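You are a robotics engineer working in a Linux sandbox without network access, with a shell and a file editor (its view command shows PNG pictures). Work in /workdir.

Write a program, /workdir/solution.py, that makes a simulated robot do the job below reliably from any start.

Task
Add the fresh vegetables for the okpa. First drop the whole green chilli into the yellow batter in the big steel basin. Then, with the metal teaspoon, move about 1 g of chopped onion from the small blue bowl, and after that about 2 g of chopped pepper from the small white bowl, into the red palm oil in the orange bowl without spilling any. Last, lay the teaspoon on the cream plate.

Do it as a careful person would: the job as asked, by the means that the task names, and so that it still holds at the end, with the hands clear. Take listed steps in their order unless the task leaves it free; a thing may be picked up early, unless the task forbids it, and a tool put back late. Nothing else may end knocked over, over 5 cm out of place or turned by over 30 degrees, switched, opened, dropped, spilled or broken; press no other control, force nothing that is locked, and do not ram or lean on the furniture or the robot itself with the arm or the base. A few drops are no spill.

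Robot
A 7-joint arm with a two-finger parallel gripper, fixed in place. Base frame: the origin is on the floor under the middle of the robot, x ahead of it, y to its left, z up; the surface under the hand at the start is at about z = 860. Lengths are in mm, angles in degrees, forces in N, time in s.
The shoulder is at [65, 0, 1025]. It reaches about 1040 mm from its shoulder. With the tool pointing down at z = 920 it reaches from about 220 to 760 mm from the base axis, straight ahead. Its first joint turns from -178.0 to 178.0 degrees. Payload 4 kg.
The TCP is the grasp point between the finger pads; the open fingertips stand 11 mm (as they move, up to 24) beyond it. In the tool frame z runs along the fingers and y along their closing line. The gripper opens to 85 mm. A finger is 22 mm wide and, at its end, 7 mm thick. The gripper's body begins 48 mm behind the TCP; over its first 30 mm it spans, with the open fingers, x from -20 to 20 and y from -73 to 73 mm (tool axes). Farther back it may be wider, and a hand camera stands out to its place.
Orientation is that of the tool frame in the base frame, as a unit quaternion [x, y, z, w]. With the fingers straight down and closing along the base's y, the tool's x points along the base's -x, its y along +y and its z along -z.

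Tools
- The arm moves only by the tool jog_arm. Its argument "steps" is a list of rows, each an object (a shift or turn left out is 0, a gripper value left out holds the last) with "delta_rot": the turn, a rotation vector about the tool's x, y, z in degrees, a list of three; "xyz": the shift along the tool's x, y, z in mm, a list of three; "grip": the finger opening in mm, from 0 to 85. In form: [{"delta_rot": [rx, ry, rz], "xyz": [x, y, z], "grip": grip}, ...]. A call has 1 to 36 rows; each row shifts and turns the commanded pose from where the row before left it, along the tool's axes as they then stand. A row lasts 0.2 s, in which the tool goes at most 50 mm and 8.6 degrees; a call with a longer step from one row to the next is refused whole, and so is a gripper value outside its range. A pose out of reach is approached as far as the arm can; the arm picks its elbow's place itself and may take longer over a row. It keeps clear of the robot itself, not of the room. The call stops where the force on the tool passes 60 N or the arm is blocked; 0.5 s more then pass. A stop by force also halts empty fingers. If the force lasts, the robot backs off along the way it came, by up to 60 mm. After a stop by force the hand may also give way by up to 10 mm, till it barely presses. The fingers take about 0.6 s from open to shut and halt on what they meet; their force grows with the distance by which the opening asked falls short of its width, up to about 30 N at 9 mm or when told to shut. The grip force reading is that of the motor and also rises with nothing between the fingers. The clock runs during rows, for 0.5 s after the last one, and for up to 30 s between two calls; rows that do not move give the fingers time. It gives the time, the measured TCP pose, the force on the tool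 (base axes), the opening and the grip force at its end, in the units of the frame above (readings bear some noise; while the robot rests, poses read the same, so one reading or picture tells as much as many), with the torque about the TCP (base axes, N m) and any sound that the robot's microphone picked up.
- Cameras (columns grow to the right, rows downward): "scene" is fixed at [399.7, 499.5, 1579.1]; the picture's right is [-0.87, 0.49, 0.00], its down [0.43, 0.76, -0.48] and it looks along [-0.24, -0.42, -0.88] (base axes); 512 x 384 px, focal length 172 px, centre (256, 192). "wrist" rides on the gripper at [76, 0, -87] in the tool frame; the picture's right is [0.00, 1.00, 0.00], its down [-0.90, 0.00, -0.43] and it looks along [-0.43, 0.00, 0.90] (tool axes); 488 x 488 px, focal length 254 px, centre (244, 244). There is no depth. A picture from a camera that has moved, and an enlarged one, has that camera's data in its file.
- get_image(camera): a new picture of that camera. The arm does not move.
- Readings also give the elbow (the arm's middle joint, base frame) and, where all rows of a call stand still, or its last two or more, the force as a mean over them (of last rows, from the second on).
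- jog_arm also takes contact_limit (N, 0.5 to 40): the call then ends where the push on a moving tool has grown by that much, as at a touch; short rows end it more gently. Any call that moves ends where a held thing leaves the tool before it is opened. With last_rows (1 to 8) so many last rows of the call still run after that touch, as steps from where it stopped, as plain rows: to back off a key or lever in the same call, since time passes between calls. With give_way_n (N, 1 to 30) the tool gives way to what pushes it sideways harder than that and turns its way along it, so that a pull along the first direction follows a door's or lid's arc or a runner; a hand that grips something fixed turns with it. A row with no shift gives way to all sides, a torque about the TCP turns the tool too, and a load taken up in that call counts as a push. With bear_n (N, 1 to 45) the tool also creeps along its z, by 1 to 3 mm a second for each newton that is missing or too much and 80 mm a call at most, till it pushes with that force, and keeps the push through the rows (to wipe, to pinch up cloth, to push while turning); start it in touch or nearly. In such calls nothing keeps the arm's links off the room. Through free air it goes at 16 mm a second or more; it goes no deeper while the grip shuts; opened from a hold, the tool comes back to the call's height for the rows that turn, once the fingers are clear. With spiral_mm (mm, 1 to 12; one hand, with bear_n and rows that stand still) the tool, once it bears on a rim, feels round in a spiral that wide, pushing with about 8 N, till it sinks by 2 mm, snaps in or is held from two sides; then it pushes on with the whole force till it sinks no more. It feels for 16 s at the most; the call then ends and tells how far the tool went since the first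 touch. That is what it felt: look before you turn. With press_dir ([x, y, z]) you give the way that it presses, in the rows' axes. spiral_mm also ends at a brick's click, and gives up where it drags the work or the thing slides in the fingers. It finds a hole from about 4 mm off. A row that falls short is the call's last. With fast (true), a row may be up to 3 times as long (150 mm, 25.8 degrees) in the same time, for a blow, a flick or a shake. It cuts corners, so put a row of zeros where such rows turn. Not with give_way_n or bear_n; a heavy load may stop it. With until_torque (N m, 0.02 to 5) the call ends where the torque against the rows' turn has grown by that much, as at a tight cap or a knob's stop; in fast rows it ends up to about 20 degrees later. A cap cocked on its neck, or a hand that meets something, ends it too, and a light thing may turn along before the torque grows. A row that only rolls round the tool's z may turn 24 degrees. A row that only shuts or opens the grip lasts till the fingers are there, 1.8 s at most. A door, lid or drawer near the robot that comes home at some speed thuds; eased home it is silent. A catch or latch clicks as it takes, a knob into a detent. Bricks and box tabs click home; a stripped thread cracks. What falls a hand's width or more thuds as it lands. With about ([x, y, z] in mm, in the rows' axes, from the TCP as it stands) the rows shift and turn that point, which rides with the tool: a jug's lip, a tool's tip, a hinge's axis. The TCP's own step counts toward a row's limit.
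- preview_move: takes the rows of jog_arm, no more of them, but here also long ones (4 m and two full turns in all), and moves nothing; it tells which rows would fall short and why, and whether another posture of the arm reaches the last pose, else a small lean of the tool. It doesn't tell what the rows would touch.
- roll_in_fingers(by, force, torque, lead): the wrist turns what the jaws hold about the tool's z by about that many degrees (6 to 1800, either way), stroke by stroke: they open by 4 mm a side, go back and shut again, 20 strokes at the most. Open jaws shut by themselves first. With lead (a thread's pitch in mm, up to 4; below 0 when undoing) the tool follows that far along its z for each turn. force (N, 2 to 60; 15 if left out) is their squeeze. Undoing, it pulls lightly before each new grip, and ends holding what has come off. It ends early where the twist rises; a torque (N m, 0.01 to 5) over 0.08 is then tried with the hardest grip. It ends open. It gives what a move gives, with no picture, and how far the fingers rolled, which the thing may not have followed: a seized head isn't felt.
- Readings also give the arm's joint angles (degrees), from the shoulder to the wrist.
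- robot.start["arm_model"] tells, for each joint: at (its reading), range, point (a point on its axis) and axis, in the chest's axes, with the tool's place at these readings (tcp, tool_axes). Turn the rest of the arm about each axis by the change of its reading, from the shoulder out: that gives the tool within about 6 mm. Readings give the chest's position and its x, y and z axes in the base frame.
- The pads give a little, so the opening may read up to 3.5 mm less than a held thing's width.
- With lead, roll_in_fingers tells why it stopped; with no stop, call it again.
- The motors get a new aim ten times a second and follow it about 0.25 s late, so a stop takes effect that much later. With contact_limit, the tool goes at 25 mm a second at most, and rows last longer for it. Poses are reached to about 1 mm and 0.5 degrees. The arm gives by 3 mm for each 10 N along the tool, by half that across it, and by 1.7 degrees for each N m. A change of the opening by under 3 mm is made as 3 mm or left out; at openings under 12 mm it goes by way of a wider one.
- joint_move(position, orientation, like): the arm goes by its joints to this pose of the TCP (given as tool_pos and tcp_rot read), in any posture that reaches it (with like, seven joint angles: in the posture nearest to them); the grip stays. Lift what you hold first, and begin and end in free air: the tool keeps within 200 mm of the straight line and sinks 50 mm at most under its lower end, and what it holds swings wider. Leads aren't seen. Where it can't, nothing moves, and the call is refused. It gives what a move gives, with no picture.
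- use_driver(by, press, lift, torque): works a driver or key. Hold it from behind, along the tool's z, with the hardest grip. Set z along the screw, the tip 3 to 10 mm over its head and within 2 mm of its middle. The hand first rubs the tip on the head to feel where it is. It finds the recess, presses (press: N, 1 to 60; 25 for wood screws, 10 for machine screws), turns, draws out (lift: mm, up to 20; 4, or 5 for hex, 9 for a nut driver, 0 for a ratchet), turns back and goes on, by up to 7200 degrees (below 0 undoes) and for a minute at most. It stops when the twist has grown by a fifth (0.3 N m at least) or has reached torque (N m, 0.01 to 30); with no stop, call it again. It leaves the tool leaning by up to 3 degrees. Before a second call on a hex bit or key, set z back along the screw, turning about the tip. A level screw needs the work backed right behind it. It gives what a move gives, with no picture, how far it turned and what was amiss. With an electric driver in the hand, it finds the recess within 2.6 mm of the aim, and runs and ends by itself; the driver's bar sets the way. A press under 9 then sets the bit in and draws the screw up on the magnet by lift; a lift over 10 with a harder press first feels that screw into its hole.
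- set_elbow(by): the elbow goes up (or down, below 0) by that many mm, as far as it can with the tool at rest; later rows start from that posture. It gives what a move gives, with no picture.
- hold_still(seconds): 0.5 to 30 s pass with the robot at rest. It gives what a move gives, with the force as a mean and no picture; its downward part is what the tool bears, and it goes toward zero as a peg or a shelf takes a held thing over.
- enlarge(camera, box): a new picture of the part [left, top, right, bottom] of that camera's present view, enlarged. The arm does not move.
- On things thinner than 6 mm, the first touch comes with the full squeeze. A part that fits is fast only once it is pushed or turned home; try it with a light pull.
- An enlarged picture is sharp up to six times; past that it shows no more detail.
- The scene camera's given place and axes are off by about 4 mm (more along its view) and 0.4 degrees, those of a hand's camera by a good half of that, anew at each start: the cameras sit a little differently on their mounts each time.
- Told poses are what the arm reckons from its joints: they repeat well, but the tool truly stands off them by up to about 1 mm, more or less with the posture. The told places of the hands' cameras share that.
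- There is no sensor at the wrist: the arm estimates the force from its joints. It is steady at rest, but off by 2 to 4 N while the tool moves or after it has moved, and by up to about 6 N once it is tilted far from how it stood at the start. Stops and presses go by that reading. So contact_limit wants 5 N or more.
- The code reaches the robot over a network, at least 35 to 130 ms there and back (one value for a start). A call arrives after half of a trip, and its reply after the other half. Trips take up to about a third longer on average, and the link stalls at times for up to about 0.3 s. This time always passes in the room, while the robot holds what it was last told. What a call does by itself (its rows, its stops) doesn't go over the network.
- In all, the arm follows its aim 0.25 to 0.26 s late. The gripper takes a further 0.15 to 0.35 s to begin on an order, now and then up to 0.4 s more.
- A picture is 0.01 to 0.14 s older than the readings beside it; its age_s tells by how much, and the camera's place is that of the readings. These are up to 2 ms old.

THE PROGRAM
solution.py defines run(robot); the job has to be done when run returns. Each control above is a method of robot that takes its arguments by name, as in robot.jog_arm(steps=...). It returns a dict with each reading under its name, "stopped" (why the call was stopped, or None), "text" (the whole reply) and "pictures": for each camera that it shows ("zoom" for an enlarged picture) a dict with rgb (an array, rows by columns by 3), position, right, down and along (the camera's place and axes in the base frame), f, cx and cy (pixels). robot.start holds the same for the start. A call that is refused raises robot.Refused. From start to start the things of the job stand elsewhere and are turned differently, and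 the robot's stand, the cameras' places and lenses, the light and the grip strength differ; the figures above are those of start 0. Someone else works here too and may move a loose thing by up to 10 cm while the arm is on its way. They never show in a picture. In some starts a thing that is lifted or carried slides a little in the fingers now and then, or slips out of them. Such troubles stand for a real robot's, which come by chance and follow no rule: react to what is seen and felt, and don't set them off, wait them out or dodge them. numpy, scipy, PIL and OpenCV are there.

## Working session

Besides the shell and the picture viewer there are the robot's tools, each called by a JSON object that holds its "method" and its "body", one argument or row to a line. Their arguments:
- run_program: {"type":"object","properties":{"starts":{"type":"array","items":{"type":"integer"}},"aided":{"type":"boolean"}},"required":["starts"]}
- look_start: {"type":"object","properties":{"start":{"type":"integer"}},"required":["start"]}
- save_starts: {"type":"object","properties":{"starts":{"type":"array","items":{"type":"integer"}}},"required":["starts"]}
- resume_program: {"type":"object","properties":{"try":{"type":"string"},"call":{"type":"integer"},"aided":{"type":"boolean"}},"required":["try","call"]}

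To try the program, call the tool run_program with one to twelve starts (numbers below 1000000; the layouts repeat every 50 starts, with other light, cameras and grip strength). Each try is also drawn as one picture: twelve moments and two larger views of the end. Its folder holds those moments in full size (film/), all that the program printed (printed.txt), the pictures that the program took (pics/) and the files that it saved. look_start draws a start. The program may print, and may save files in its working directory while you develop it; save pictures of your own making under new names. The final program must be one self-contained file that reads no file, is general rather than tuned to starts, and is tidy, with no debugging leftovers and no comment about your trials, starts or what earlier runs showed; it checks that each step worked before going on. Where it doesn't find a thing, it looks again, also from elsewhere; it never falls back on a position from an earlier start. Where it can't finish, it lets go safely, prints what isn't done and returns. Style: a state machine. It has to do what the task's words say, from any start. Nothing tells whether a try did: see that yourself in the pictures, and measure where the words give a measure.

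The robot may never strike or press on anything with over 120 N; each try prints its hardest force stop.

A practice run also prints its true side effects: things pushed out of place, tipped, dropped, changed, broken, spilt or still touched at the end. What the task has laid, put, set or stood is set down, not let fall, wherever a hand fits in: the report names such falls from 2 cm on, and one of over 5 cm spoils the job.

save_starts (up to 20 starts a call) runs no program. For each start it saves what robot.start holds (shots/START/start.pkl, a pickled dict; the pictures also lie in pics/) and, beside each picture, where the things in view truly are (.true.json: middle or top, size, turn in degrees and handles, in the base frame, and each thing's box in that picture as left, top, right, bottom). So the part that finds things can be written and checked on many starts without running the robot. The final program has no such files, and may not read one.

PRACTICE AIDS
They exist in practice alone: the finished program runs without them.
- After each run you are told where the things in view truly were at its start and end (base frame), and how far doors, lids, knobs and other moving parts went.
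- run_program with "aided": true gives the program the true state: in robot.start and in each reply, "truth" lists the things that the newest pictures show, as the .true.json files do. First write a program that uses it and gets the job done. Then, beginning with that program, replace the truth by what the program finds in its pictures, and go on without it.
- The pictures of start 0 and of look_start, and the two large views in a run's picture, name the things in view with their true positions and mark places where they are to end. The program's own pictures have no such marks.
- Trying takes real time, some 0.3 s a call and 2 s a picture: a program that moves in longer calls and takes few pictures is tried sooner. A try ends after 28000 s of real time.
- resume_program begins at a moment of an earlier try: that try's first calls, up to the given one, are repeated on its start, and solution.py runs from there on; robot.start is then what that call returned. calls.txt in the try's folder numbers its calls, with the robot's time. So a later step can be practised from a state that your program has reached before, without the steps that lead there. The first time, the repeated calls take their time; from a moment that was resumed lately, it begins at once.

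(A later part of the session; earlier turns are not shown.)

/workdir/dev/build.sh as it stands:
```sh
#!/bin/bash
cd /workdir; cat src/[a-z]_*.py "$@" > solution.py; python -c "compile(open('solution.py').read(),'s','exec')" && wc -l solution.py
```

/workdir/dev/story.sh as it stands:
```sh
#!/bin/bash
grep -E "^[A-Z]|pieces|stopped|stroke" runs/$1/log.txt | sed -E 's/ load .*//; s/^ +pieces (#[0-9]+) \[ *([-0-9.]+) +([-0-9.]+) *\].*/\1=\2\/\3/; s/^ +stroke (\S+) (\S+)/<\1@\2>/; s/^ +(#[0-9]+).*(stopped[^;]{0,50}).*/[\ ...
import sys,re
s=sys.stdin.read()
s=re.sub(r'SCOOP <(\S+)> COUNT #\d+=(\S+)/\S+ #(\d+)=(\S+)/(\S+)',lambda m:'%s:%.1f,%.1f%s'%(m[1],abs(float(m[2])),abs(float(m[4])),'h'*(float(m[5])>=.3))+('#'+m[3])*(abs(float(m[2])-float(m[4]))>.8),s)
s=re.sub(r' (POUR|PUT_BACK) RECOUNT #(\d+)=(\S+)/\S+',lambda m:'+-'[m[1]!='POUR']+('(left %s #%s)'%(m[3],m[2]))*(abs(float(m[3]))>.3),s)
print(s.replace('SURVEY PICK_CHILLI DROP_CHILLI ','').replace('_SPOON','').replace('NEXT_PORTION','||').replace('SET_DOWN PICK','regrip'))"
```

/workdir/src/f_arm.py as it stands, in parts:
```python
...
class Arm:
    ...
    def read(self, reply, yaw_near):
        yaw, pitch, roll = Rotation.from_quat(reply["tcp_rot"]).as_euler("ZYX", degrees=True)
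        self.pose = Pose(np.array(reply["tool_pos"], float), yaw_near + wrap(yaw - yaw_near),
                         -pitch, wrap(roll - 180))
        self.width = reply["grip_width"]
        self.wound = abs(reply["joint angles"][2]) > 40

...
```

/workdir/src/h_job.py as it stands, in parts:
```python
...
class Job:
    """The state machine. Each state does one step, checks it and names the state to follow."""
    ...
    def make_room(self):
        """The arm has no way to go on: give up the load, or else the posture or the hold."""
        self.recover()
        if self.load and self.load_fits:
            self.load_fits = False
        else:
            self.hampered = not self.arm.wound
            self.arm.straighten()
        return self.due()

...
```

{"method": "run_program", "body": {
  "starts": [112,113,114,115,116,117,118,119,120,121,122,123],
  "aided": true
}}

```text
start 112: the program ran to its end; ended at 856 s after 536 calls; force stops 0; side effects: none; picture: runs/119_start112/film.png
truly, at the start (base frame, mm): chilli pepper middle [137.0, 652.0, 866.0], turned 42.0 degrees; steel basin middle [595.0, 690.0, 910.0], turned 125.0 degrees; teaspoon middle [208.0, 332.0, 867.0], turned -129.0 degrees; blue bowl middle [311.0, 521.0, 884.0], turned 44.0 degrees; orange bowl middle [523.0, 255.0, 893.0], turned -45.0 degrees; white bowl middle [396.0, 396.0, 884.0], turned -45.0 degrees; cream plate middle [595.0, -29.0, 879.0], turned -75.0 degrees
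truly, at the end (base frame, mm): steel basin middle [595.0, 690.0, 910.0], turned 125.0 degrees; teaspoon middle [595.0, -29.0, 876.0], turned -53.0 degrees; blue bowl middle [311.0, 521.0, 884.0], turned 44.0 degrees; orange bowl middle [523.0, 255.0, 893.0], turned -45.0 degrees; white bowl middle [396.0, 396.0, 884.0], turned -45.0 degrees; cream plate middle [595.0, -29.0, 879.0], turned -75.0 degrees; kettle lid middle [819.0, 238.0, 1004.0], turned 116.0 degrees; aluminium kettle middle [801.0, 275.0, 986.0], turned 116.0 degrees; pink spoon middle [789.0, -194.0, 867.0], turned -45.0 degrees
PICK_SPOON: stopped in row 4: the held thing left the tool; the commanded pose is now the measured one
PICK_SPOON: the teaspoon is no longer under the fingers
SCOOP: stopped in row 12: the held thing left the tool; the commanded pose is now the measured one
onion: about 1.01 g of 1 g in the oil
pepper: about 1.97 g of 2 g in the oil
Done.

start 113: the program ran to its end; ended at 555 s after 374 calls; force stops 0; side effects: none; picture: runs/119_start113/film.png
truly, at the start (base frame, mm): chilli pepper middle [526.0, 239.0, 866.0], turned -165.0 degrees; steel basin middle [870.0, -20.0, 910.0], turned 167.0 degrees; teaspoon middle [291.0, -212.0, 867.0], turned 1.0 degrees; blue bowl middle [336.0, -5.0, 884.0], turned -80.0 degrees; orange bowl middle [500.0, -290.0, 893.0], turned -90.0 degrees; white bowl middle [512.0, -115.0, 884.0], turned 88.0 degrees; cream plate middle [384.0, -553.0, 879.0], turned -31.0 degrees
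truly, at the end (base frame, mm): steel basin middle [870.0, -20.0, 910.0], turned 167.0 degrees; teaspoon middle [384.0, -554.0, 878.0], turned -110.0 degrees; blue bowl middle [336.0, -5.0, 884.0], turned -80.0 degrees; orange bowl middle [500.0, -290.0, 893.0], turned -90.0 degrees; white bowl middle [512.0, -115.0, 884.0], turned 88.0 degrees; cream plate middle [384.0, -553.0, 879.0], turned -31.0 degrees; kettle lid middle [697.0, -511.0, 1004.0], turned 71.0 degrees; aluminium kettle middle [710.0, -472.0, 986.0], turned 71.0 degrees; pink spoon middle [370.0, -795.0, 867.0], turned -90.0 degrees
truly, parts that move: top counter drawer slides from 0 (shut) to 475 (open) mm: 0 at the start, 0 to 0 on the way, 0 at the end; second counter drawer slides from 0 (shut) to 475 (open) mm: 0 at the start, 0 to 0 on the way, 0 at the end; left counter cupboard door turns from 0 (shut) to 108 (open) degrees: 0 at the start, 0 to 0 on the way, 0 at the end
onion: about 1.01 g of 1 g in the oil
pepper: about 2.09 g of 2 g in the oil
Done.

start 114: the program ran to its end; ended at 575 s after 394 calls; force stops 0; side effects: none; picture: runs/119_start114/film.png
truly, at the start (base frame, mm): chilli pepper middle [384.0, 555.0, 866.0], turned -9.0 degrees; steel basin middle [594.0, 699.0, 910.0], turned 141.0 degrees; teaspoon middle [205.0, 321.0, 867.0], turned 164.0 degrees; blue bowl middle [227.0, 576.0, 884.0], turned 129.0 degrees; orange bowl middle [523.0, 255.0, 893.0], turned -45.0 degrees; white bowl middle [347.0, 369.0, 884.0], turned 33.0 degrees; cream plate middle [564.0, -56.0, 879.0], turned 45.0 degrees
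truly, at the end (base frame, mm): steel basin middle [594.0, 699.0, 910.0], turned 141.0 degrees; teaspoon middle [565.0, -56.0, 878.0], turned -56.0 degrees; blue bowl middle [227.0, 576.0, 884.0], turned 129.0 degrees; orange bowl middle [523.0, 255.0, 893.0], turned -45.0 degrees; white bowl middle [347.0, 369.0, 884.0], turned 33.0 degrees; cream plate middle [564.0, -56.0, 879.0], turned 45.0 degrees; kettle lid middle [819.0, 238.0, 1004.0], turned 116.0 degrees; pink spoon middle [789.0, -194.0, 867.0], turned -45.0 degrees
truly, parts that move: blender speed dial turns from 0 (shut) to 80 (open) degrees: 0 at the start, 0 to 0 on the way, 0 at the end
onion: about 1.01 g of 1 g in the oil
pepper: about 1.97 g of 2 g in the oil
Done.

start 115: the program ran to its end; ended at 749 s after 499 calls; force stops 0; side effects: none; picture: runs/119_start115/film.png
truly, at the start (base frame, mm): chilli pepper middle [492.0, 428.0, 866.0], turned -59.0 degrees; steel basin middle [617.0, 646.0, 910.0], turned 44.0 degrees; teaspoon middle [237.0, 268.0, 867.0], turned -168.0 degrees; blue bowl middle [215.0, 564.0, 884.0], turned 70.0 degrees; orange bowl middle [559.0, 219.0, 893.0], turned -45.0 degrees; white bowl middle [359.0, 392.0, 884.0], turned -172.0 degrees; cream plate middle [643.0, -10.0, 879.0], turned -128.0 degrees
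truly, at the end (base frame, mm): steel basin middle [617.0, 646.0, 910.0], turned 44.0 degrees; teaspoon middle [641.0, -7.0, 878.0], turned -52.0 degrees; blue bowl middle [216.0, 565.0, 884.0], turned 70.0 degrees; orange bowl middle [559.0, 219.0, 893.0], turned -45.0 degrees; white bowl middle [359.0, 392.0, 884.0], turned -172.0 degrees; cream plate middle [643.0, -10.0, 879.0], turned -128.0 degrees; kettle lid middle [854.0, 202.0, 1004.0], turned 116.0 degrees; aluminium kettle middle [836.0, 239.0, 986.0], turned 116.0 degrees
SCOOP: stopped in row 8: the held thing left the tool; the commanded pose is now the measured one
PICK_SPOON: the teaspoon is no longer under the fingers
onion: about 1.01 g of 1 g in the oil
pepper: about 1.97 g of 2 g in the oil
Done.

start 116: the program ran to its end; ended at 700 s after 473 calls; force stops 0; side effects: none; picture: runs/119_start116/film.png
truly, at the start (base frame, mm): chilli pepper middle [294.0, 641.0, 866.0], turned -39.0 degrees; steel basin middle [647.0, 668.0, 910.0], turned 150.0 degrees; teaspoon middle [372.0, 143.0, 867.0], turned -48.0 degrees; blue bowl middle [234.0, 359.0, 884.0], turned 79.0 degrees; orange bowl middle [594.0, 255.0, 893.0], turned -45.0 degrees; white bowl middle [412.0, 468.0, 884.0], turned -36.0 degrees; cream plate middle [682.0, -32.0, 879.0], turned 18.0 degrees
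truly, at the end (base frame, mm): steel basin middle [647.0, 668.0, 910.0], turned 150.0 degrees; teaspoon middle [680.0, -30.0, 876.0], turned -50.0 degrees; blue bowl middle [234.0, 359.0, 884.0], turned 79.0 degrees; orange bowl middle [594.0, 255.0, 893.0], turned -45.0 degrees; white bowl middle [412.0, 468.0, 884.0], turned -35.0 degrees; cream plate middle [682.0, -32.0, 879.0], turned 18.0 degrees; kettle lid middle [890.0, 238.0, 1004.0], turned 116.0 degrees; aluminium kettle middle [872.0, 275.0, 986.0], turned 116.0 degrees; pink spoon middle [859.0, -195.0, 867.0], turned -45.0 degrees
onion: about 1.01 g of 1 g in the oil
pepper: about 1.97 g of 2 g in the oil
Done.

start 117: the program ran to its end; ended at 730 s after 529 calls; force stops 0; side effects: none; picture: runs/119_start117/film.png
truly, at the start (base frame, mm): chilli pepper middle [533.0, -212.0, 866.0], turned -69.0 degrees; steel basin middle [707.0, -607.0, 910.0], turned -129.0 degrees; teaspoon middle [90.0, -433.0, 867.0], turned 121.0 degrees; blue bowl middle [260.0, -223.0, 884.0], turned 123.0 degrees; orange bowl middle [219.0, -559.0, 893.0], turned -135.0 degrees; white bowl middle [344.0, -396.0, 884.0], turned -136.0 degrees; cream plate middle [14.0, -622.0, 879.0], turned -135.0 degrees; wooden stirring stick middle [608.0, 0.0, 866.0], turned -135.0 degrees
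truly, at the end (base frame, mm): steel basin middle [707.0, -607.0, 910.0], turned -129.0 degrees; teaspoon middle [17.0, -621.0, 876.0], turned -158.0 degrees; blue bowl middle [260.0, -223.0, 884.0], turned 123.0 degrees; orange bowl middle [219.0, -559.0, 893.0], turned -135.0 degrees; white bowl middle [344.0, -396.0, 884.0], turned -136.0 degrees; cream plate middle [15.0, -622.0, 879.0], turned -135.0 degrees; kettle lid middle [202.0, -854.0, 1004.0], turned 26.0 degrees; aluminium kettle middle [239.0, -836.0, 986.0], turned 26.0 degrees
truly, parts that move: second counter drawer slides from 0 (shut) to 475 (open) mm: 0 at the start, 0 to 0 on the way, 0 at the end; blender speed dial turns from 0 (shut) to 80 (open) degrees: 0 at the start, 0 to 0 on the way, 0 at the end
PICK_SPOON: the teaspoon is no longer under the fingers
onion: about 1.01 g of 1 g in the oil
pepper: about 2.09 g of 2 g in the oil
Done.

start 118: the program ran to its end; ended at 840 s after 605 calls; force stops 0; side effects: none; picture: runs/119_start118/film.png
truly, at the start (base frame, mm): chilli pepper middle [175.0, 712.0, 866.0], turned 30.0 degrees; steel basin middle [575.0, 673.0, 910.0], turned -82.0 degrees; teaspoon middle [389.0, 96.0, 867.0], turned 45.0 degrees; blue bowl middle [183.0, 346.0, 884.0], turned -39.0 degrees; orange bowl middle [523.0, 255.0, 893.0], turned -45.0 degrees; white bowl middle [266.0, 213.0, 884.0], turned 45.0 degrees; cream plate middle [590.0, -41.0, 879.0], turned 89.0 degrees; wooden stirring stick middle [-36.0, 643.0, 866.0], turned -45.0 degrees
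truly, at the end (base frame, mm): steel basin middle [575.0, 673.0, 910.0], turned -82.0 degrees; teaspoon middle [588.0, -39.0, 876.0], turned -46.0 degrees; blue bowl middle [183.0, 346.0, 884.0], turned -39.0 degrees; orange bowl middle [523.0, 255.0, 893.0], turned -45.0 degrees; white bowl middle [266.0, 213.0, 884.0], turned 45.0 degrees; cream plate middle [590.0, -41.0, 879.0], turned 89.0 degrees; kettle lid middle [819.0, 238.0, 1004.0], turned 116.0 degrees; pink spoon middle [789.0, -194.0, 867.0], turned -45.0 degrees; aluminium kettle middle [801.0, 275.0, 986.0], turned 116.0 degrees
truly, parts that move: top counter drawer slides from 0 (shut) to 475 (open) mm: 0 at the start, 0 to 0 on the way, 0 at the end; left counter cupboard door turns from 0 (shut) to 108 (open) degrees: 0 at the start, 0 to 0 on the way, 0 at the end; second counter drawer slides from 0 (shut) to 475 (open) mm: 0 at the start, 0 to 0 on the way, 0 at the end
COUNT: the arm fell short of its aim
COUNT: the arm fell short of its aim
COUNT: the arm fell short of its aim
onion: about 1.01 g of 1 g in the oil
pepper: about 1.97 g of 2 g in the oil
Done.

start 119: the program ran to its end; ended at 467 s after 297 calls; force stops 0; side effects: none; picture: runs/119_start119/film.png
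truly, at the start (base frame, mm): chilli pepper middle [431.0, 533.0, 866.0], turned -62.0 degrees; steel basin middle [646.0, 630.0, 910.0], turned 125.0 degrees; teaspoon middle [267.0, 285.0, 867.0], turned -49.0 degrees; blue bowl middle [239.0, 564.0, 884.0], turned -108.0 degrees; orange bowl middle [559.0, 219.0, 893.0], turned -45.0 degrees; white bowl middle [378.0, 305.0, 884.0], turned 46.0 degrees; cream plate middle [648.0, -42.0, 879.0], turned 113.0 degrees
truly, at the end (base frame, mm): steel basin middle [646.0, 630.0, 910.0], turned 125.0 degrees; teaspoon middle [648.0, -43.0, 878.0], turned -74.0 degrees; blue bowl middle [239.0, 564.0, 884.0], turned -108.0 degrees; orange bowl middle [559.0, 219.0, 893.0], turned -45.0 degrees; white bowl middle [378.0, 305.0, 884.0], turned 46.0 degrees; cream plate middle [648.0, -42.0, 879.0], turned 113.0 degrees; kettle lid middle [854.0, 202.0, 1004.0], turned 116.0 degrees; aluminium kettle middle [836.0, 239.0, 986.0], turned 116.0 degrees; pink spoon middle [824.0, -230.0, 867.0], turned -45.0 degrees
truly, parts that move: blender speed dial turns from 0 (shut) to 80 (open) degrees: 0 at the start, 0 to 0 on the way, 0 at the end
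onion: about 1.01 g of 1 g in the oil
pepper: about 1.97 g of 2 g in the oil
Done.

start 120: the program ran to its end; ended at 513 s after 348 calls; force stops 0; side effects: none; picture: runs/119_start120/film.png
truly, at the start (base frame, mm): chilli pepper middle [232.0, 645.0, 866.0], turned -37.0 degrees; steel basin middle [622.0, 646.0, 910.0], turned 17.0 degrees; teaspoon middle [291.0, 280.0, 867.0], turned -129.0 degrees; blue bowl middle [312.0, 497.0, 884.0], turned -1.0 degrees; orange bowl middle [559.0, 219.0, 893.0], turned -45.0 degrees; white bowl middle [431.0, 361.0, 884.0], turned -45.0 degrees; cream plate middle [663.0, -7.0, 879.0], turned 44.0 degrees
truly, at the end (base frame, mm): steel basin middle [622.0, 646.0, 910.0], turned 17.0 degrees; teaspoon middle [662.0, -8.0, 878.0], turned -62.0 degrees; blue bowl middle [311.0, 497.0, 884.0], turned -1.0 degrees; orange bowl middle [559.0, 219.0, 893.0], turned -45.0 degrees; white bowl middle [430.0, 361.0, 884.0], turned -45.0 degrees; cream plate middle [663.0, -7.0, 879.0], turned 44.0 degrees; kettle lid middle [854.0, 202.0, 1004.0], turned 116.0 degrees; aluminium kettle middle [836.0, 239.0, 986.0], turned 116.0 degrees; pink spoon middle [824.0, -230.0, 867.0], turned -45.0 degrees
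truly, parts that move: blender speed dial turns from 0 (shut) to 80 (open) degrees: 0 at the start, 0 to 0 on the way, 0 at the end
onion: about 1.01 g of 1 g in the oil
pepper: about 1.97 g of 2 g in the oil
Done.

start 121: the program ran to its end; ended at 791 s after 533 calls; force stops 0; side effects: none; picture: runs/119_start121/film.png
truly, at the start (base frame, mm): chilli pepper middle [627.0, 102.0, 866.0], turned -144.0 degrees; steel basin middle [836.0, -56.0, 910.0], turned -91.0 degrees; teaspoon middle [353.0, 42.0, 867.0], turned 82.0 degrees; blue bowl middle [486.0, 268.0, 884.0], turned 2.0 degrees; orange bowl middle [500.0, -240.0, 893.0], turned -90.0 degrees; white bowl middle [486.0, -50.0, 884.0], turned 98.0 degrees; cream plate middle [331.0, -488.0, 879.0], turned 81.0 degrees
truly, at the end (base frame, mm): steel basin middle [836.0, -56.0, 910.0], turned -91.0 degrees; teaspoon middle [331.0, -488.0, 878.0], turned -111.0 degrees; blue bowl middle [487.0, 268.0, 884.0], turned 2.0 degrees; orange bowl middle [500.0, -240.0, 893.0], turned -90.0 degrees; white bowl middle [487.0, -49.0, 884.0], turned 99.0 degrees; cream plate middle [331.0, -488.0, 879.0], turned 81.0 degrees; kettle lid middle [697.0, -461.0, 1004.0], turned 71.0 degrees; aluminium kettle middle [710.0, -422.0, 986.0], turned 71.0 degrees; pink spoon middle [370.0, -745.0, 867.0], turned -90.0 degrees
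truly, parts that move: top counter drawer slides from 0 (shut) to 475 (open) mm: 0 at the start, 0 to 0 on the way, 0 at the end; second counter drawer slides from 0 (shut) to 475 (open) mm: 0 at the start, 0 to 0 on the way, 0 at the end; left counter cupboard door turns from 0 (shut) to 108 (open) degrees: 0 at the start, 0 to 0 on the way, 0 at the end
PICK_SPOON: stopped in row 7: the held thing left the tool; the commanded pose is now the measured one
PICK_SPOON: the teaspoon is no longer under the fingers
onion: about 1.01 g of 1 g in the oil
pepper: about 1.97 g of 2 g in the oil
Done.

start 122: the program ran to its end; ended at 580 s after 416 calls; force stops 0; side effects: none; picture: runs/119_start122/film.png
truly, at the start (base frame, mm): chilli pepper middle [394.0, 684.0, 866.0], turned -168.0 degrees; steel basin middle [637.0, 597.0, 910.0], turned -45.0 degrees; teaspoon middle [274.0, 299.0, 867.0], turned 83.0 degrees; blue bowl middle [225.0, 467.0, 884.0], turned 83.0 degrees; orange bowl middle [558.0, 290.0, 893.0], turned -45.0 degrees; white bowl middle [407.0, 403.0, 884.0], turned -131.0 degrees; cream plate middle [645.0, -44.0, 879.0], turned 37.0 degrees
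truly, at the end (base frame, mm): steel basin middle [637.0, 597.0, 910.0], turned -45.0 degrees; teaspoon middle [645.0, -43.0, 876.0], turned -54.0 degrees; blue bowl middle [225.0, 467.0, 884.0], turned 83.0 degrees; orange bowl middle [559.0, 290.0, 893.0], turned -45.0 degrees; white bowl middle [407.0, 403.0, 884.0], turned -131.0 degrees; cream plate middle [645.0, -43.0, 879.0], turned 37.0 degrees; pink spoon middle [824.0, -159.0, 867.0], turned -45.0 degrees; kettle lid middle [854.0, 273.0, 1004.0], turned 116.0 degrees; aluminium kettle middle [836.0, 310.0, 986.0], turned 116.0 degrees
truly, parts that move: top counter drawer slides from 0 (shut) to 475 (open) mm: 0 at the start, 0 to 0 on the way, 0 at the end; blender speed dial turns from 0 (shut) to 80 (open) degrees: 0 at the start, 0 to 0 on the way, 0 at the end
PICK_SPOON: the teaspoon is no longer under the fingers
onion: about 1.01 g of 1 g in the oil
pepper: about 1.97 g of 2 g in the oil
Done.

start 123: the program ran to its end; ended at 486 s after 330 calls; force stops 0; side effects: none; picture: runs/119_start123/film.png
truly, at the start (base frame, mm): chilli pepper middle [305.0, 654.0, 866.0], turned 6.0 degrees; steel basin middle [615.0, 676.0, 910.0], turned 46.0 degrees; teaspoon middle [284.0, 232.0, 867.0], turned -43.0 degrees; blue bowl middle [250.0, 549.0, 884.0], turned 35.0 degrees; orange bowl middle [523.0, 255.0, 893.0], turned -45.0 degrees; white bowl middle [348.0, 354.0, 884.0], turned 22.0 degrees; cream plate middle [603.0, -61.0, 879.0], turned 50.0 degrees
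truly, at the end (base frame, mm): steel basin middle [615.0, 676.0, 910.0], turned 46.0 degrees; teaspoon middle [604.0, -62.0, 877.0], turned -46.0 degrees; blue bowl middle [251.0, 548.0, 884.0], turned 35.0 degrees; orange bowl middle [523.0, 255.0, 893.0], turned -45.0 degrees; white bowl middle [349.0, 353.0, 884.0], turned 21.0 degrees; cream plate middle [603.0, -61.0, 879.0], turned 50.0 degrees; kettle lid middle [819.0, 238.0, 1004.0], turned 116.0 degrees; pink spoon middle [789.0, -194.0, 867.0], turned -45.0 degrees; aluminium kettle middle [801.0, 275.0, 986.0], turned 116.0 degrees
onion: about 1.01 g of 1 g in the oil
pepper: about 2.09 g of 2 g in the oil
Done.
```

```bash
cd /workdir; for s in 112 115 118 116; do dev/story.sh 119_start$s; done; for s in 112 115 117 121 122; do grep -B1 "^RECOVER" runs/119_start$s/log.txt | grep fit_spoon; done; cat dev/zc.py | head -30
```

```text
PICK [#52 stopped in row 4: the held thing left the tool] RECOVER FETCH PICK RECOVER PICK 24@164:0.9,1.0+ 24@-36:1.0,1.0+ 23@4:3.9,3.8+ 27@44:2.0,1.8- 27@84:2.4,2.1- SCOOP regrip 26@144:1.9,2.0- 25@-16:1.0,1.0h- 24@14:0.9,1.0+ || 24@-30:4.5,3.9+ SCOOP <23@10> [#309 stopped in row 12: the held thing left the tool] RECOVER FETCH- regrip 23@100:3.0,3.0+ 18@-10:1.1,1.7h- 23@70:2.0,2.0+ 21@30:3.0,3.1+ 14@80:2.6,1.6#465+ regrip 15@100:0.0,0.0 15@-30:2.0,2.2+ || LAY CHECK 
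PICK SCOOP [#57 stopped in row 8: the held thing left the tool] RECOVER FETCH PICK NUDGE PICK RECOVER PICK NUDGE PICK NUDGE [#144 stopped in row 4: the force on the tool changed by as muc] PICK 24@175:1.0,1.0+ 24@-25:1.0,1.0+ regrip 23@135:0.9,1.0 POUR+ 23@15:3.0,2.7+ SCOOP regrip 25@155:0.0,0.0 SCOOP 25@-5:1.0,1.0+ || regrip 24@163:4.4,4.0+ 24@-57:3.2,3.0+ regrip 23@123:2.9,2.9+ 23@-17:5.1,4.8+ 26@23:5.6,5.2- 26@83:1.1,1.0 POUR+ || LAY CHECK 
PICK 24@1:3.8,3.9h- 23@-40:0.9,1.9h#88-(left 0.46 #96)-(left 0.91 #113)- regrip 24@150:1.0,1.0+ 23@190:1.0,1.0+ SCOOP regrip SCOOP SCOOP <21@20> COUNT #228=0.95/0.42 MAKE_ROOM RECOVER COUNT #235=1.36/-0. MAKE_ROOM RECOVER COUNT #243=1.94/0.01 MAKE_ROOM RECOVER COUNT #251=1.98/0.01 #254=1.02/-0.+ regrip 18@-20:1.0,1.1h- SCOOP SCOOP regrip 18@170:0.9,1.1+ 16@-49:0.9,1.0+ 20@140:0.0,0.0 25@110:2.3,1.9+ || regrip 24@-4:5.5,5.5h- 23@-44:3.0,3.0+ regrip 23@96:2.9,3.0+ 23@136:4.9,5.2+ 18@116:0.0,0.0 16@146:2.0,2.1+ regrip 18@-24:2.9,2.9+ || LAY CHECK 
PICK 24@-46:1.4,2.0h- 23@-6:1.0,1.0+ 23@24:1.9,2.0+ 23@104:2.0,1.9+ 25@144:0.9,1.0+ 27@184:0.0,0.0 25@164:0.0,0.0 25@124:0.9,0.9h- 25@-26:0.0,0.0 24@-56:1.0,1.1+ || 24@-47:1.0,1.1+ 23@-17:1.9,2.1h- 24@123:1.8,2.0h- 23@153:2.0,2.0+ 14@-37:4.0,4.0h- 14@133:3.7,3.0+ 11@-17:0.0,0.0 10@153:2.5,2.0+ 6@-47:2.9,3.0+ 6@123:2.7,2.1+ 0@-17:0.7,0.9h- 0@153:1.0,1.1+ 4@-47:2.1,2.1+ || LAY CHECK 
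    fit_spoon r-9 q0.14 err [-54.1  13.9  -7. ] tilt 8
    fit_spoon r-8 q0.11 err [ -8.6 -41.3  -7. ] tilt 7
    fit_spoon r-6 q0.12 err [33.9 40.4 -7. ] tilt 0
    fit_spoon r11 q0.22 err [-10.5 -51.4  -7. ] tilt 5
    fit_spoon r-10 q0.28 err [-47.6   8.   -7. ] tilt 12
exec(open('/workdir/dev/load.py').read())
import re
# usage: zc.py COLS MIN runs... ; zoom pictures with their counts (settled views of traced runs with -s)
T=[]; settled='-s' in sys.argv; args=[a for a in sys.argv[1:] if a!='-s']
for run in args[2:]:
    L=open(run+'/log.txt').read().split('\n')
    vs=sorted(int(g.split('/v')[-1][:-4]) for g in glob.glob(run+'/v*.pkl'))
    pngs=[f for f in sorted(glob.glob(run+'/pics/*.png'),key=lambda f:int(f.split('/')[-1].split('_')[0]))][-len(vs):]
    F=dict(zip(vs,pngs))
    for i,l in enumerate(L):
        m=re.match(r' +pieces #(\d+) \[ *([-\d.]+) +([-\d.]+)',l)
        if not m or float(m.group(2))<float(args[1]): continue
        if settled and not L[i+1].startswith('POUR'): continue
        im=cv2.imread(F[int(m.group(1))]); h=im.shape[0]; im=cv2.resize(im[int(.12*h):int(.92*h),int(.28*h):int(.72*h)],(126,230),interpolation=cv2.INTER_AREA)
        cv2.putText(im,'%s %s'%(m.group(1),m.group(2)),(2,12),0,.42,(0,255,255),1); T.append(im)
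sheet(T,min(len(T),int(args[0])))
```

```bash
cd /workdir; python dev/zc.py -s 10 1.4 runs/119_start112 runs/119_start116 runs/119_start118 runs/119_start115; grep -A14 "stroke 21 20" runs/119_start118/log.txt | cut -c1-120;  grep -B8 "stroke 21 20" runs/119_start118/log.txt | cut -c1-120; sed -n '/#228/,/#256/p' runs/119_start118/log.txt | grep rows | cut -c1-100; grep -B6 -A3 "#144" runs/119_start115/log.txt | cut -c1-130
```

```text
    stroke 21 20
  #226 t307.8 rows 15 [129 328 963] 20 30 0 F [1 0 1] w 6.4 j [  77    9  -32 -116]  
COUNT load None [2]
  #227 picture
    fit_hold #227 [48  1 34 18  0 -1] q0.75 depth 18 | err [ 1  0 -1] pitch -12/12
  #228 picture
    pieces #228 [0.95 0.42] [47.87, 0.55, 34.03, 18.34, -0.35, -0.57]
  #229 t312.5 rows 9 [130 327 960] 20 45 0 F [0 0 3] w 6.4 j [  64   42  -82 -161]  ['out of reach, approached as far as
MAKE_ROOM load None [2]
RECOVER load None [2]
  #231 t314.8 rows 4 [130 327 960] 20 45 0 F [0 0 3] w 6.4 j [  64   42  -82 -161]  ['out of reach, approached as far as
  #232 t316.4 rows 5 [ 143  392 1080] 20 9 0 F [ 1 -1  0] w 6.4 j [  33   42 -100 -109]  
  #233 joint_move t321.6 [ 80   9  -6  91  10  76 -68] None
COUNT load None [2]
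  #234 picture
SCOOP load 0 [2]
  #220 preview short
  #222 t300.4 rows 6 [118 321 989] 20 18 0 F [-1 -1  0] w 6.4 j [ 64   5 -34 -91]  
  #223 t301.6 rows 3 [117 321 954] 20 17 0 F [ 0 -1  4] w 6.4 j [ 66   8 -34 -96]  
  #224 picture
    fit_hold #224 [48  1 34 19  0 -1] q0.67 depth 18 | err [ 1  0 -1] pitch 1/3
    rim blue bowl 0.81 [ 0.1 -0.2]
  #225 t304.2 rows 7 [157 335 955] 19 -27 0 F [ 0 -3  2] w 6.4 j [ 35  31 -37 -49]  
    stroke 21 20
  #229 t312.5 rows 9 [130 327 960] 20 45 0 F [0 0 3] w 6.4 j [  64   42  -82 -161]  ['out of reach, 
  #231 t314.8 rows 4 [130 327 960] 20 45 0 F [0 0 3] w 6.4 j [  64   42  -82 -161]  ['out of reach, 
  #232 t316.4 rows 5 [ 143  392 1080] 20 9 0 F [ 1 -1  0] w 6.4 j [  33   42 -100 -109]  
  #236 t329.4 rows 14 [130 327 959] 20 50 0 F [1 0 2] w 6.4 j [  77   30  -60 -158]  ['out of reach,
  #238 t332.7 rows 4 [130 328 989] 20 49 0 F [0 0 2] w 6.4 j [  69   31  -72 -155]  
  #239 t334.2 rows 4 [ 130  328 1041] 20 32 0 F [ 0 -1  2] w 6.4 j [  35   26  -96 -127]  
  #240 t335.4 rows 3 [ 143  392 1079] 20 10 0 F [-1 -4  1] w 6.4 j [  32   40  -98 -107]  
  #244 t348.6 rows 15 [131 327 969] 20 51 0 F [ 0 -1  2] w 6.4 j [  74   32  -66 -159]  ['out of rea
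  #246 t352.1 rows 4 [131 326 998] 20 51 0 F [0 0 0] w 6.4 j [  67   38  -82 -159]  
  #247 t352.9 rows 3 [131 326 999] 20 50 0 F [0 0 1] w 6.4 j [  66   38  -82 -159]  ['out of reach, 
  #248 t354.7 rows 6 [ 146  391 1079] 20 10 0 F [ 0 -2  1] w 6.4 j [  32   41 -100 -108]  
  #252 t368.6 rows 15 [128 326 987] 20 37 0 F [-1  0  1] w 6.0 j [  53   21  -74 -136]  
  #256 t372.9 rows 15 [478 297 978] -41 35 0 F [0 0 2] w 6.0 j [  29   41  -47 -129]  
    fit_spoon r-11 q0.57 err [ 0.4  2.9 -7. ] tilt 13
    fit_spoon r-4 q0.54 err [ 1.5  1.8 -7. ] tilt 13
NUDGE_SPOON load 0 []
  #141 t199.5 rows 2 [ 361  504 1163] -145 -9 -11 F [0 2 0] w 0.0 j [ 46  32 -23 152]  
  #142 t201.3 rows 5 [ 397  601 1007] -145 -6 0 F [0 0 0] w 0.0 j [ 59  57 -17 150]  
  #143 t202.5 rows 3 [396 601 906] -145 -6 0 F [ 0 -1 -1] w 0.0 j [ 56  57 -17 146]  
  #144 t204.3 rows 4 [395 602 894] -145 -5 0 F [0 0 2] w 0.0 j [ 57  58 -15 147] stopped in row 4: the force on the tool changed b
  #145 t205.9 rows 5 [372 616 887] -145 -6 0 F [-1  1 -1] w 0.0 j [ 60  58 -15 144]  
  #146 t207.7 rows 6 [ 371  615 1007] -145 -5 0 F [ 0  0 -1] w 0.0 j [ 62  57 -15 148]  
PICK_SPOON load 0 []
```

View /workdir/dev/m.png

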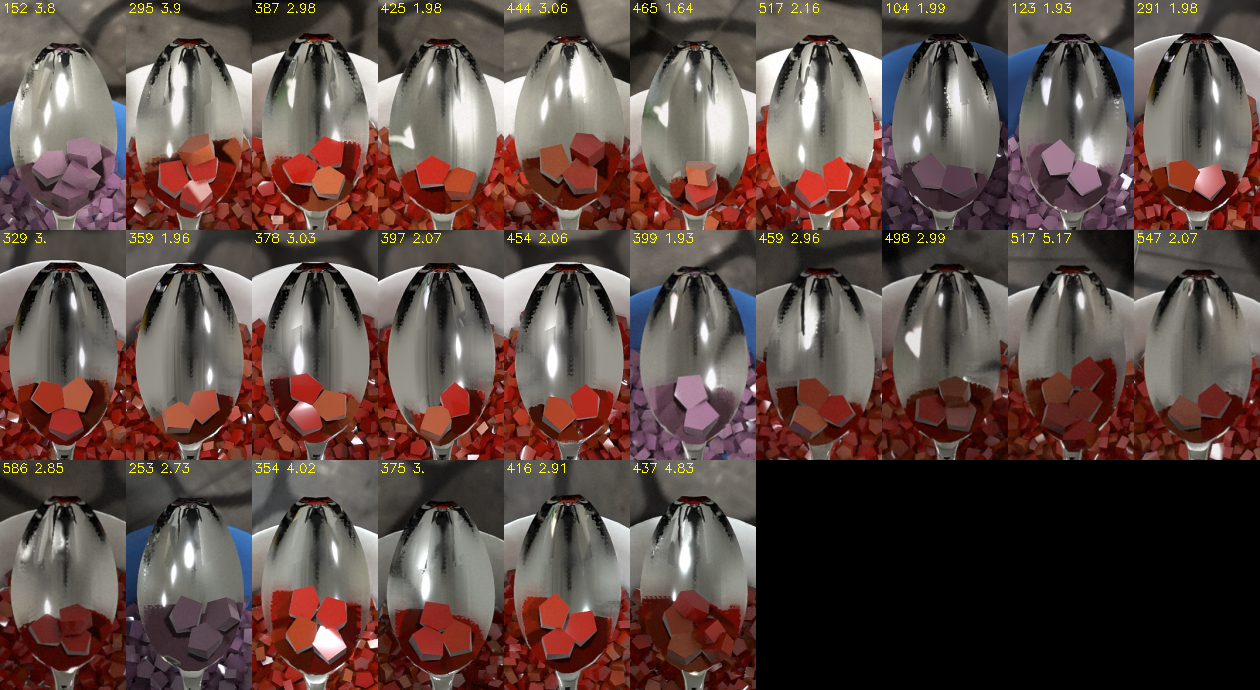

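```bash
cd /workdir; python - <<'E'
s=open('src/h_job.py').read()
s=s.replace('''        if self.load and self.load_fits:
            self.load_fits = False
''','''        if self.load is None or self.load and self.load_fits:
            self.load, self.load_fits = self.load or 1, False
''')
open('src/h_job.py','w').write(s)
s=open('src/a_geometry.py').read()
s='''"""Adds the fresh vegetables for the okpa.

The chilli is dropped into the batter. Onion and then pepper are spooned into the palm oil in
small loads, each of which is measured by counting its pieces on the teaspoon. Last, the teaspoon
is laid on the plate. The state machine is the class Job. Lengths are in mm, angles in degrees.
"""

'''+s
open('src/a_geometry.py','w').write(s)
E
awk 'length>100' src/*.py; dev/build.sh dev/hooks.py dev/trace.py
```

```text
1822 solution.py
```

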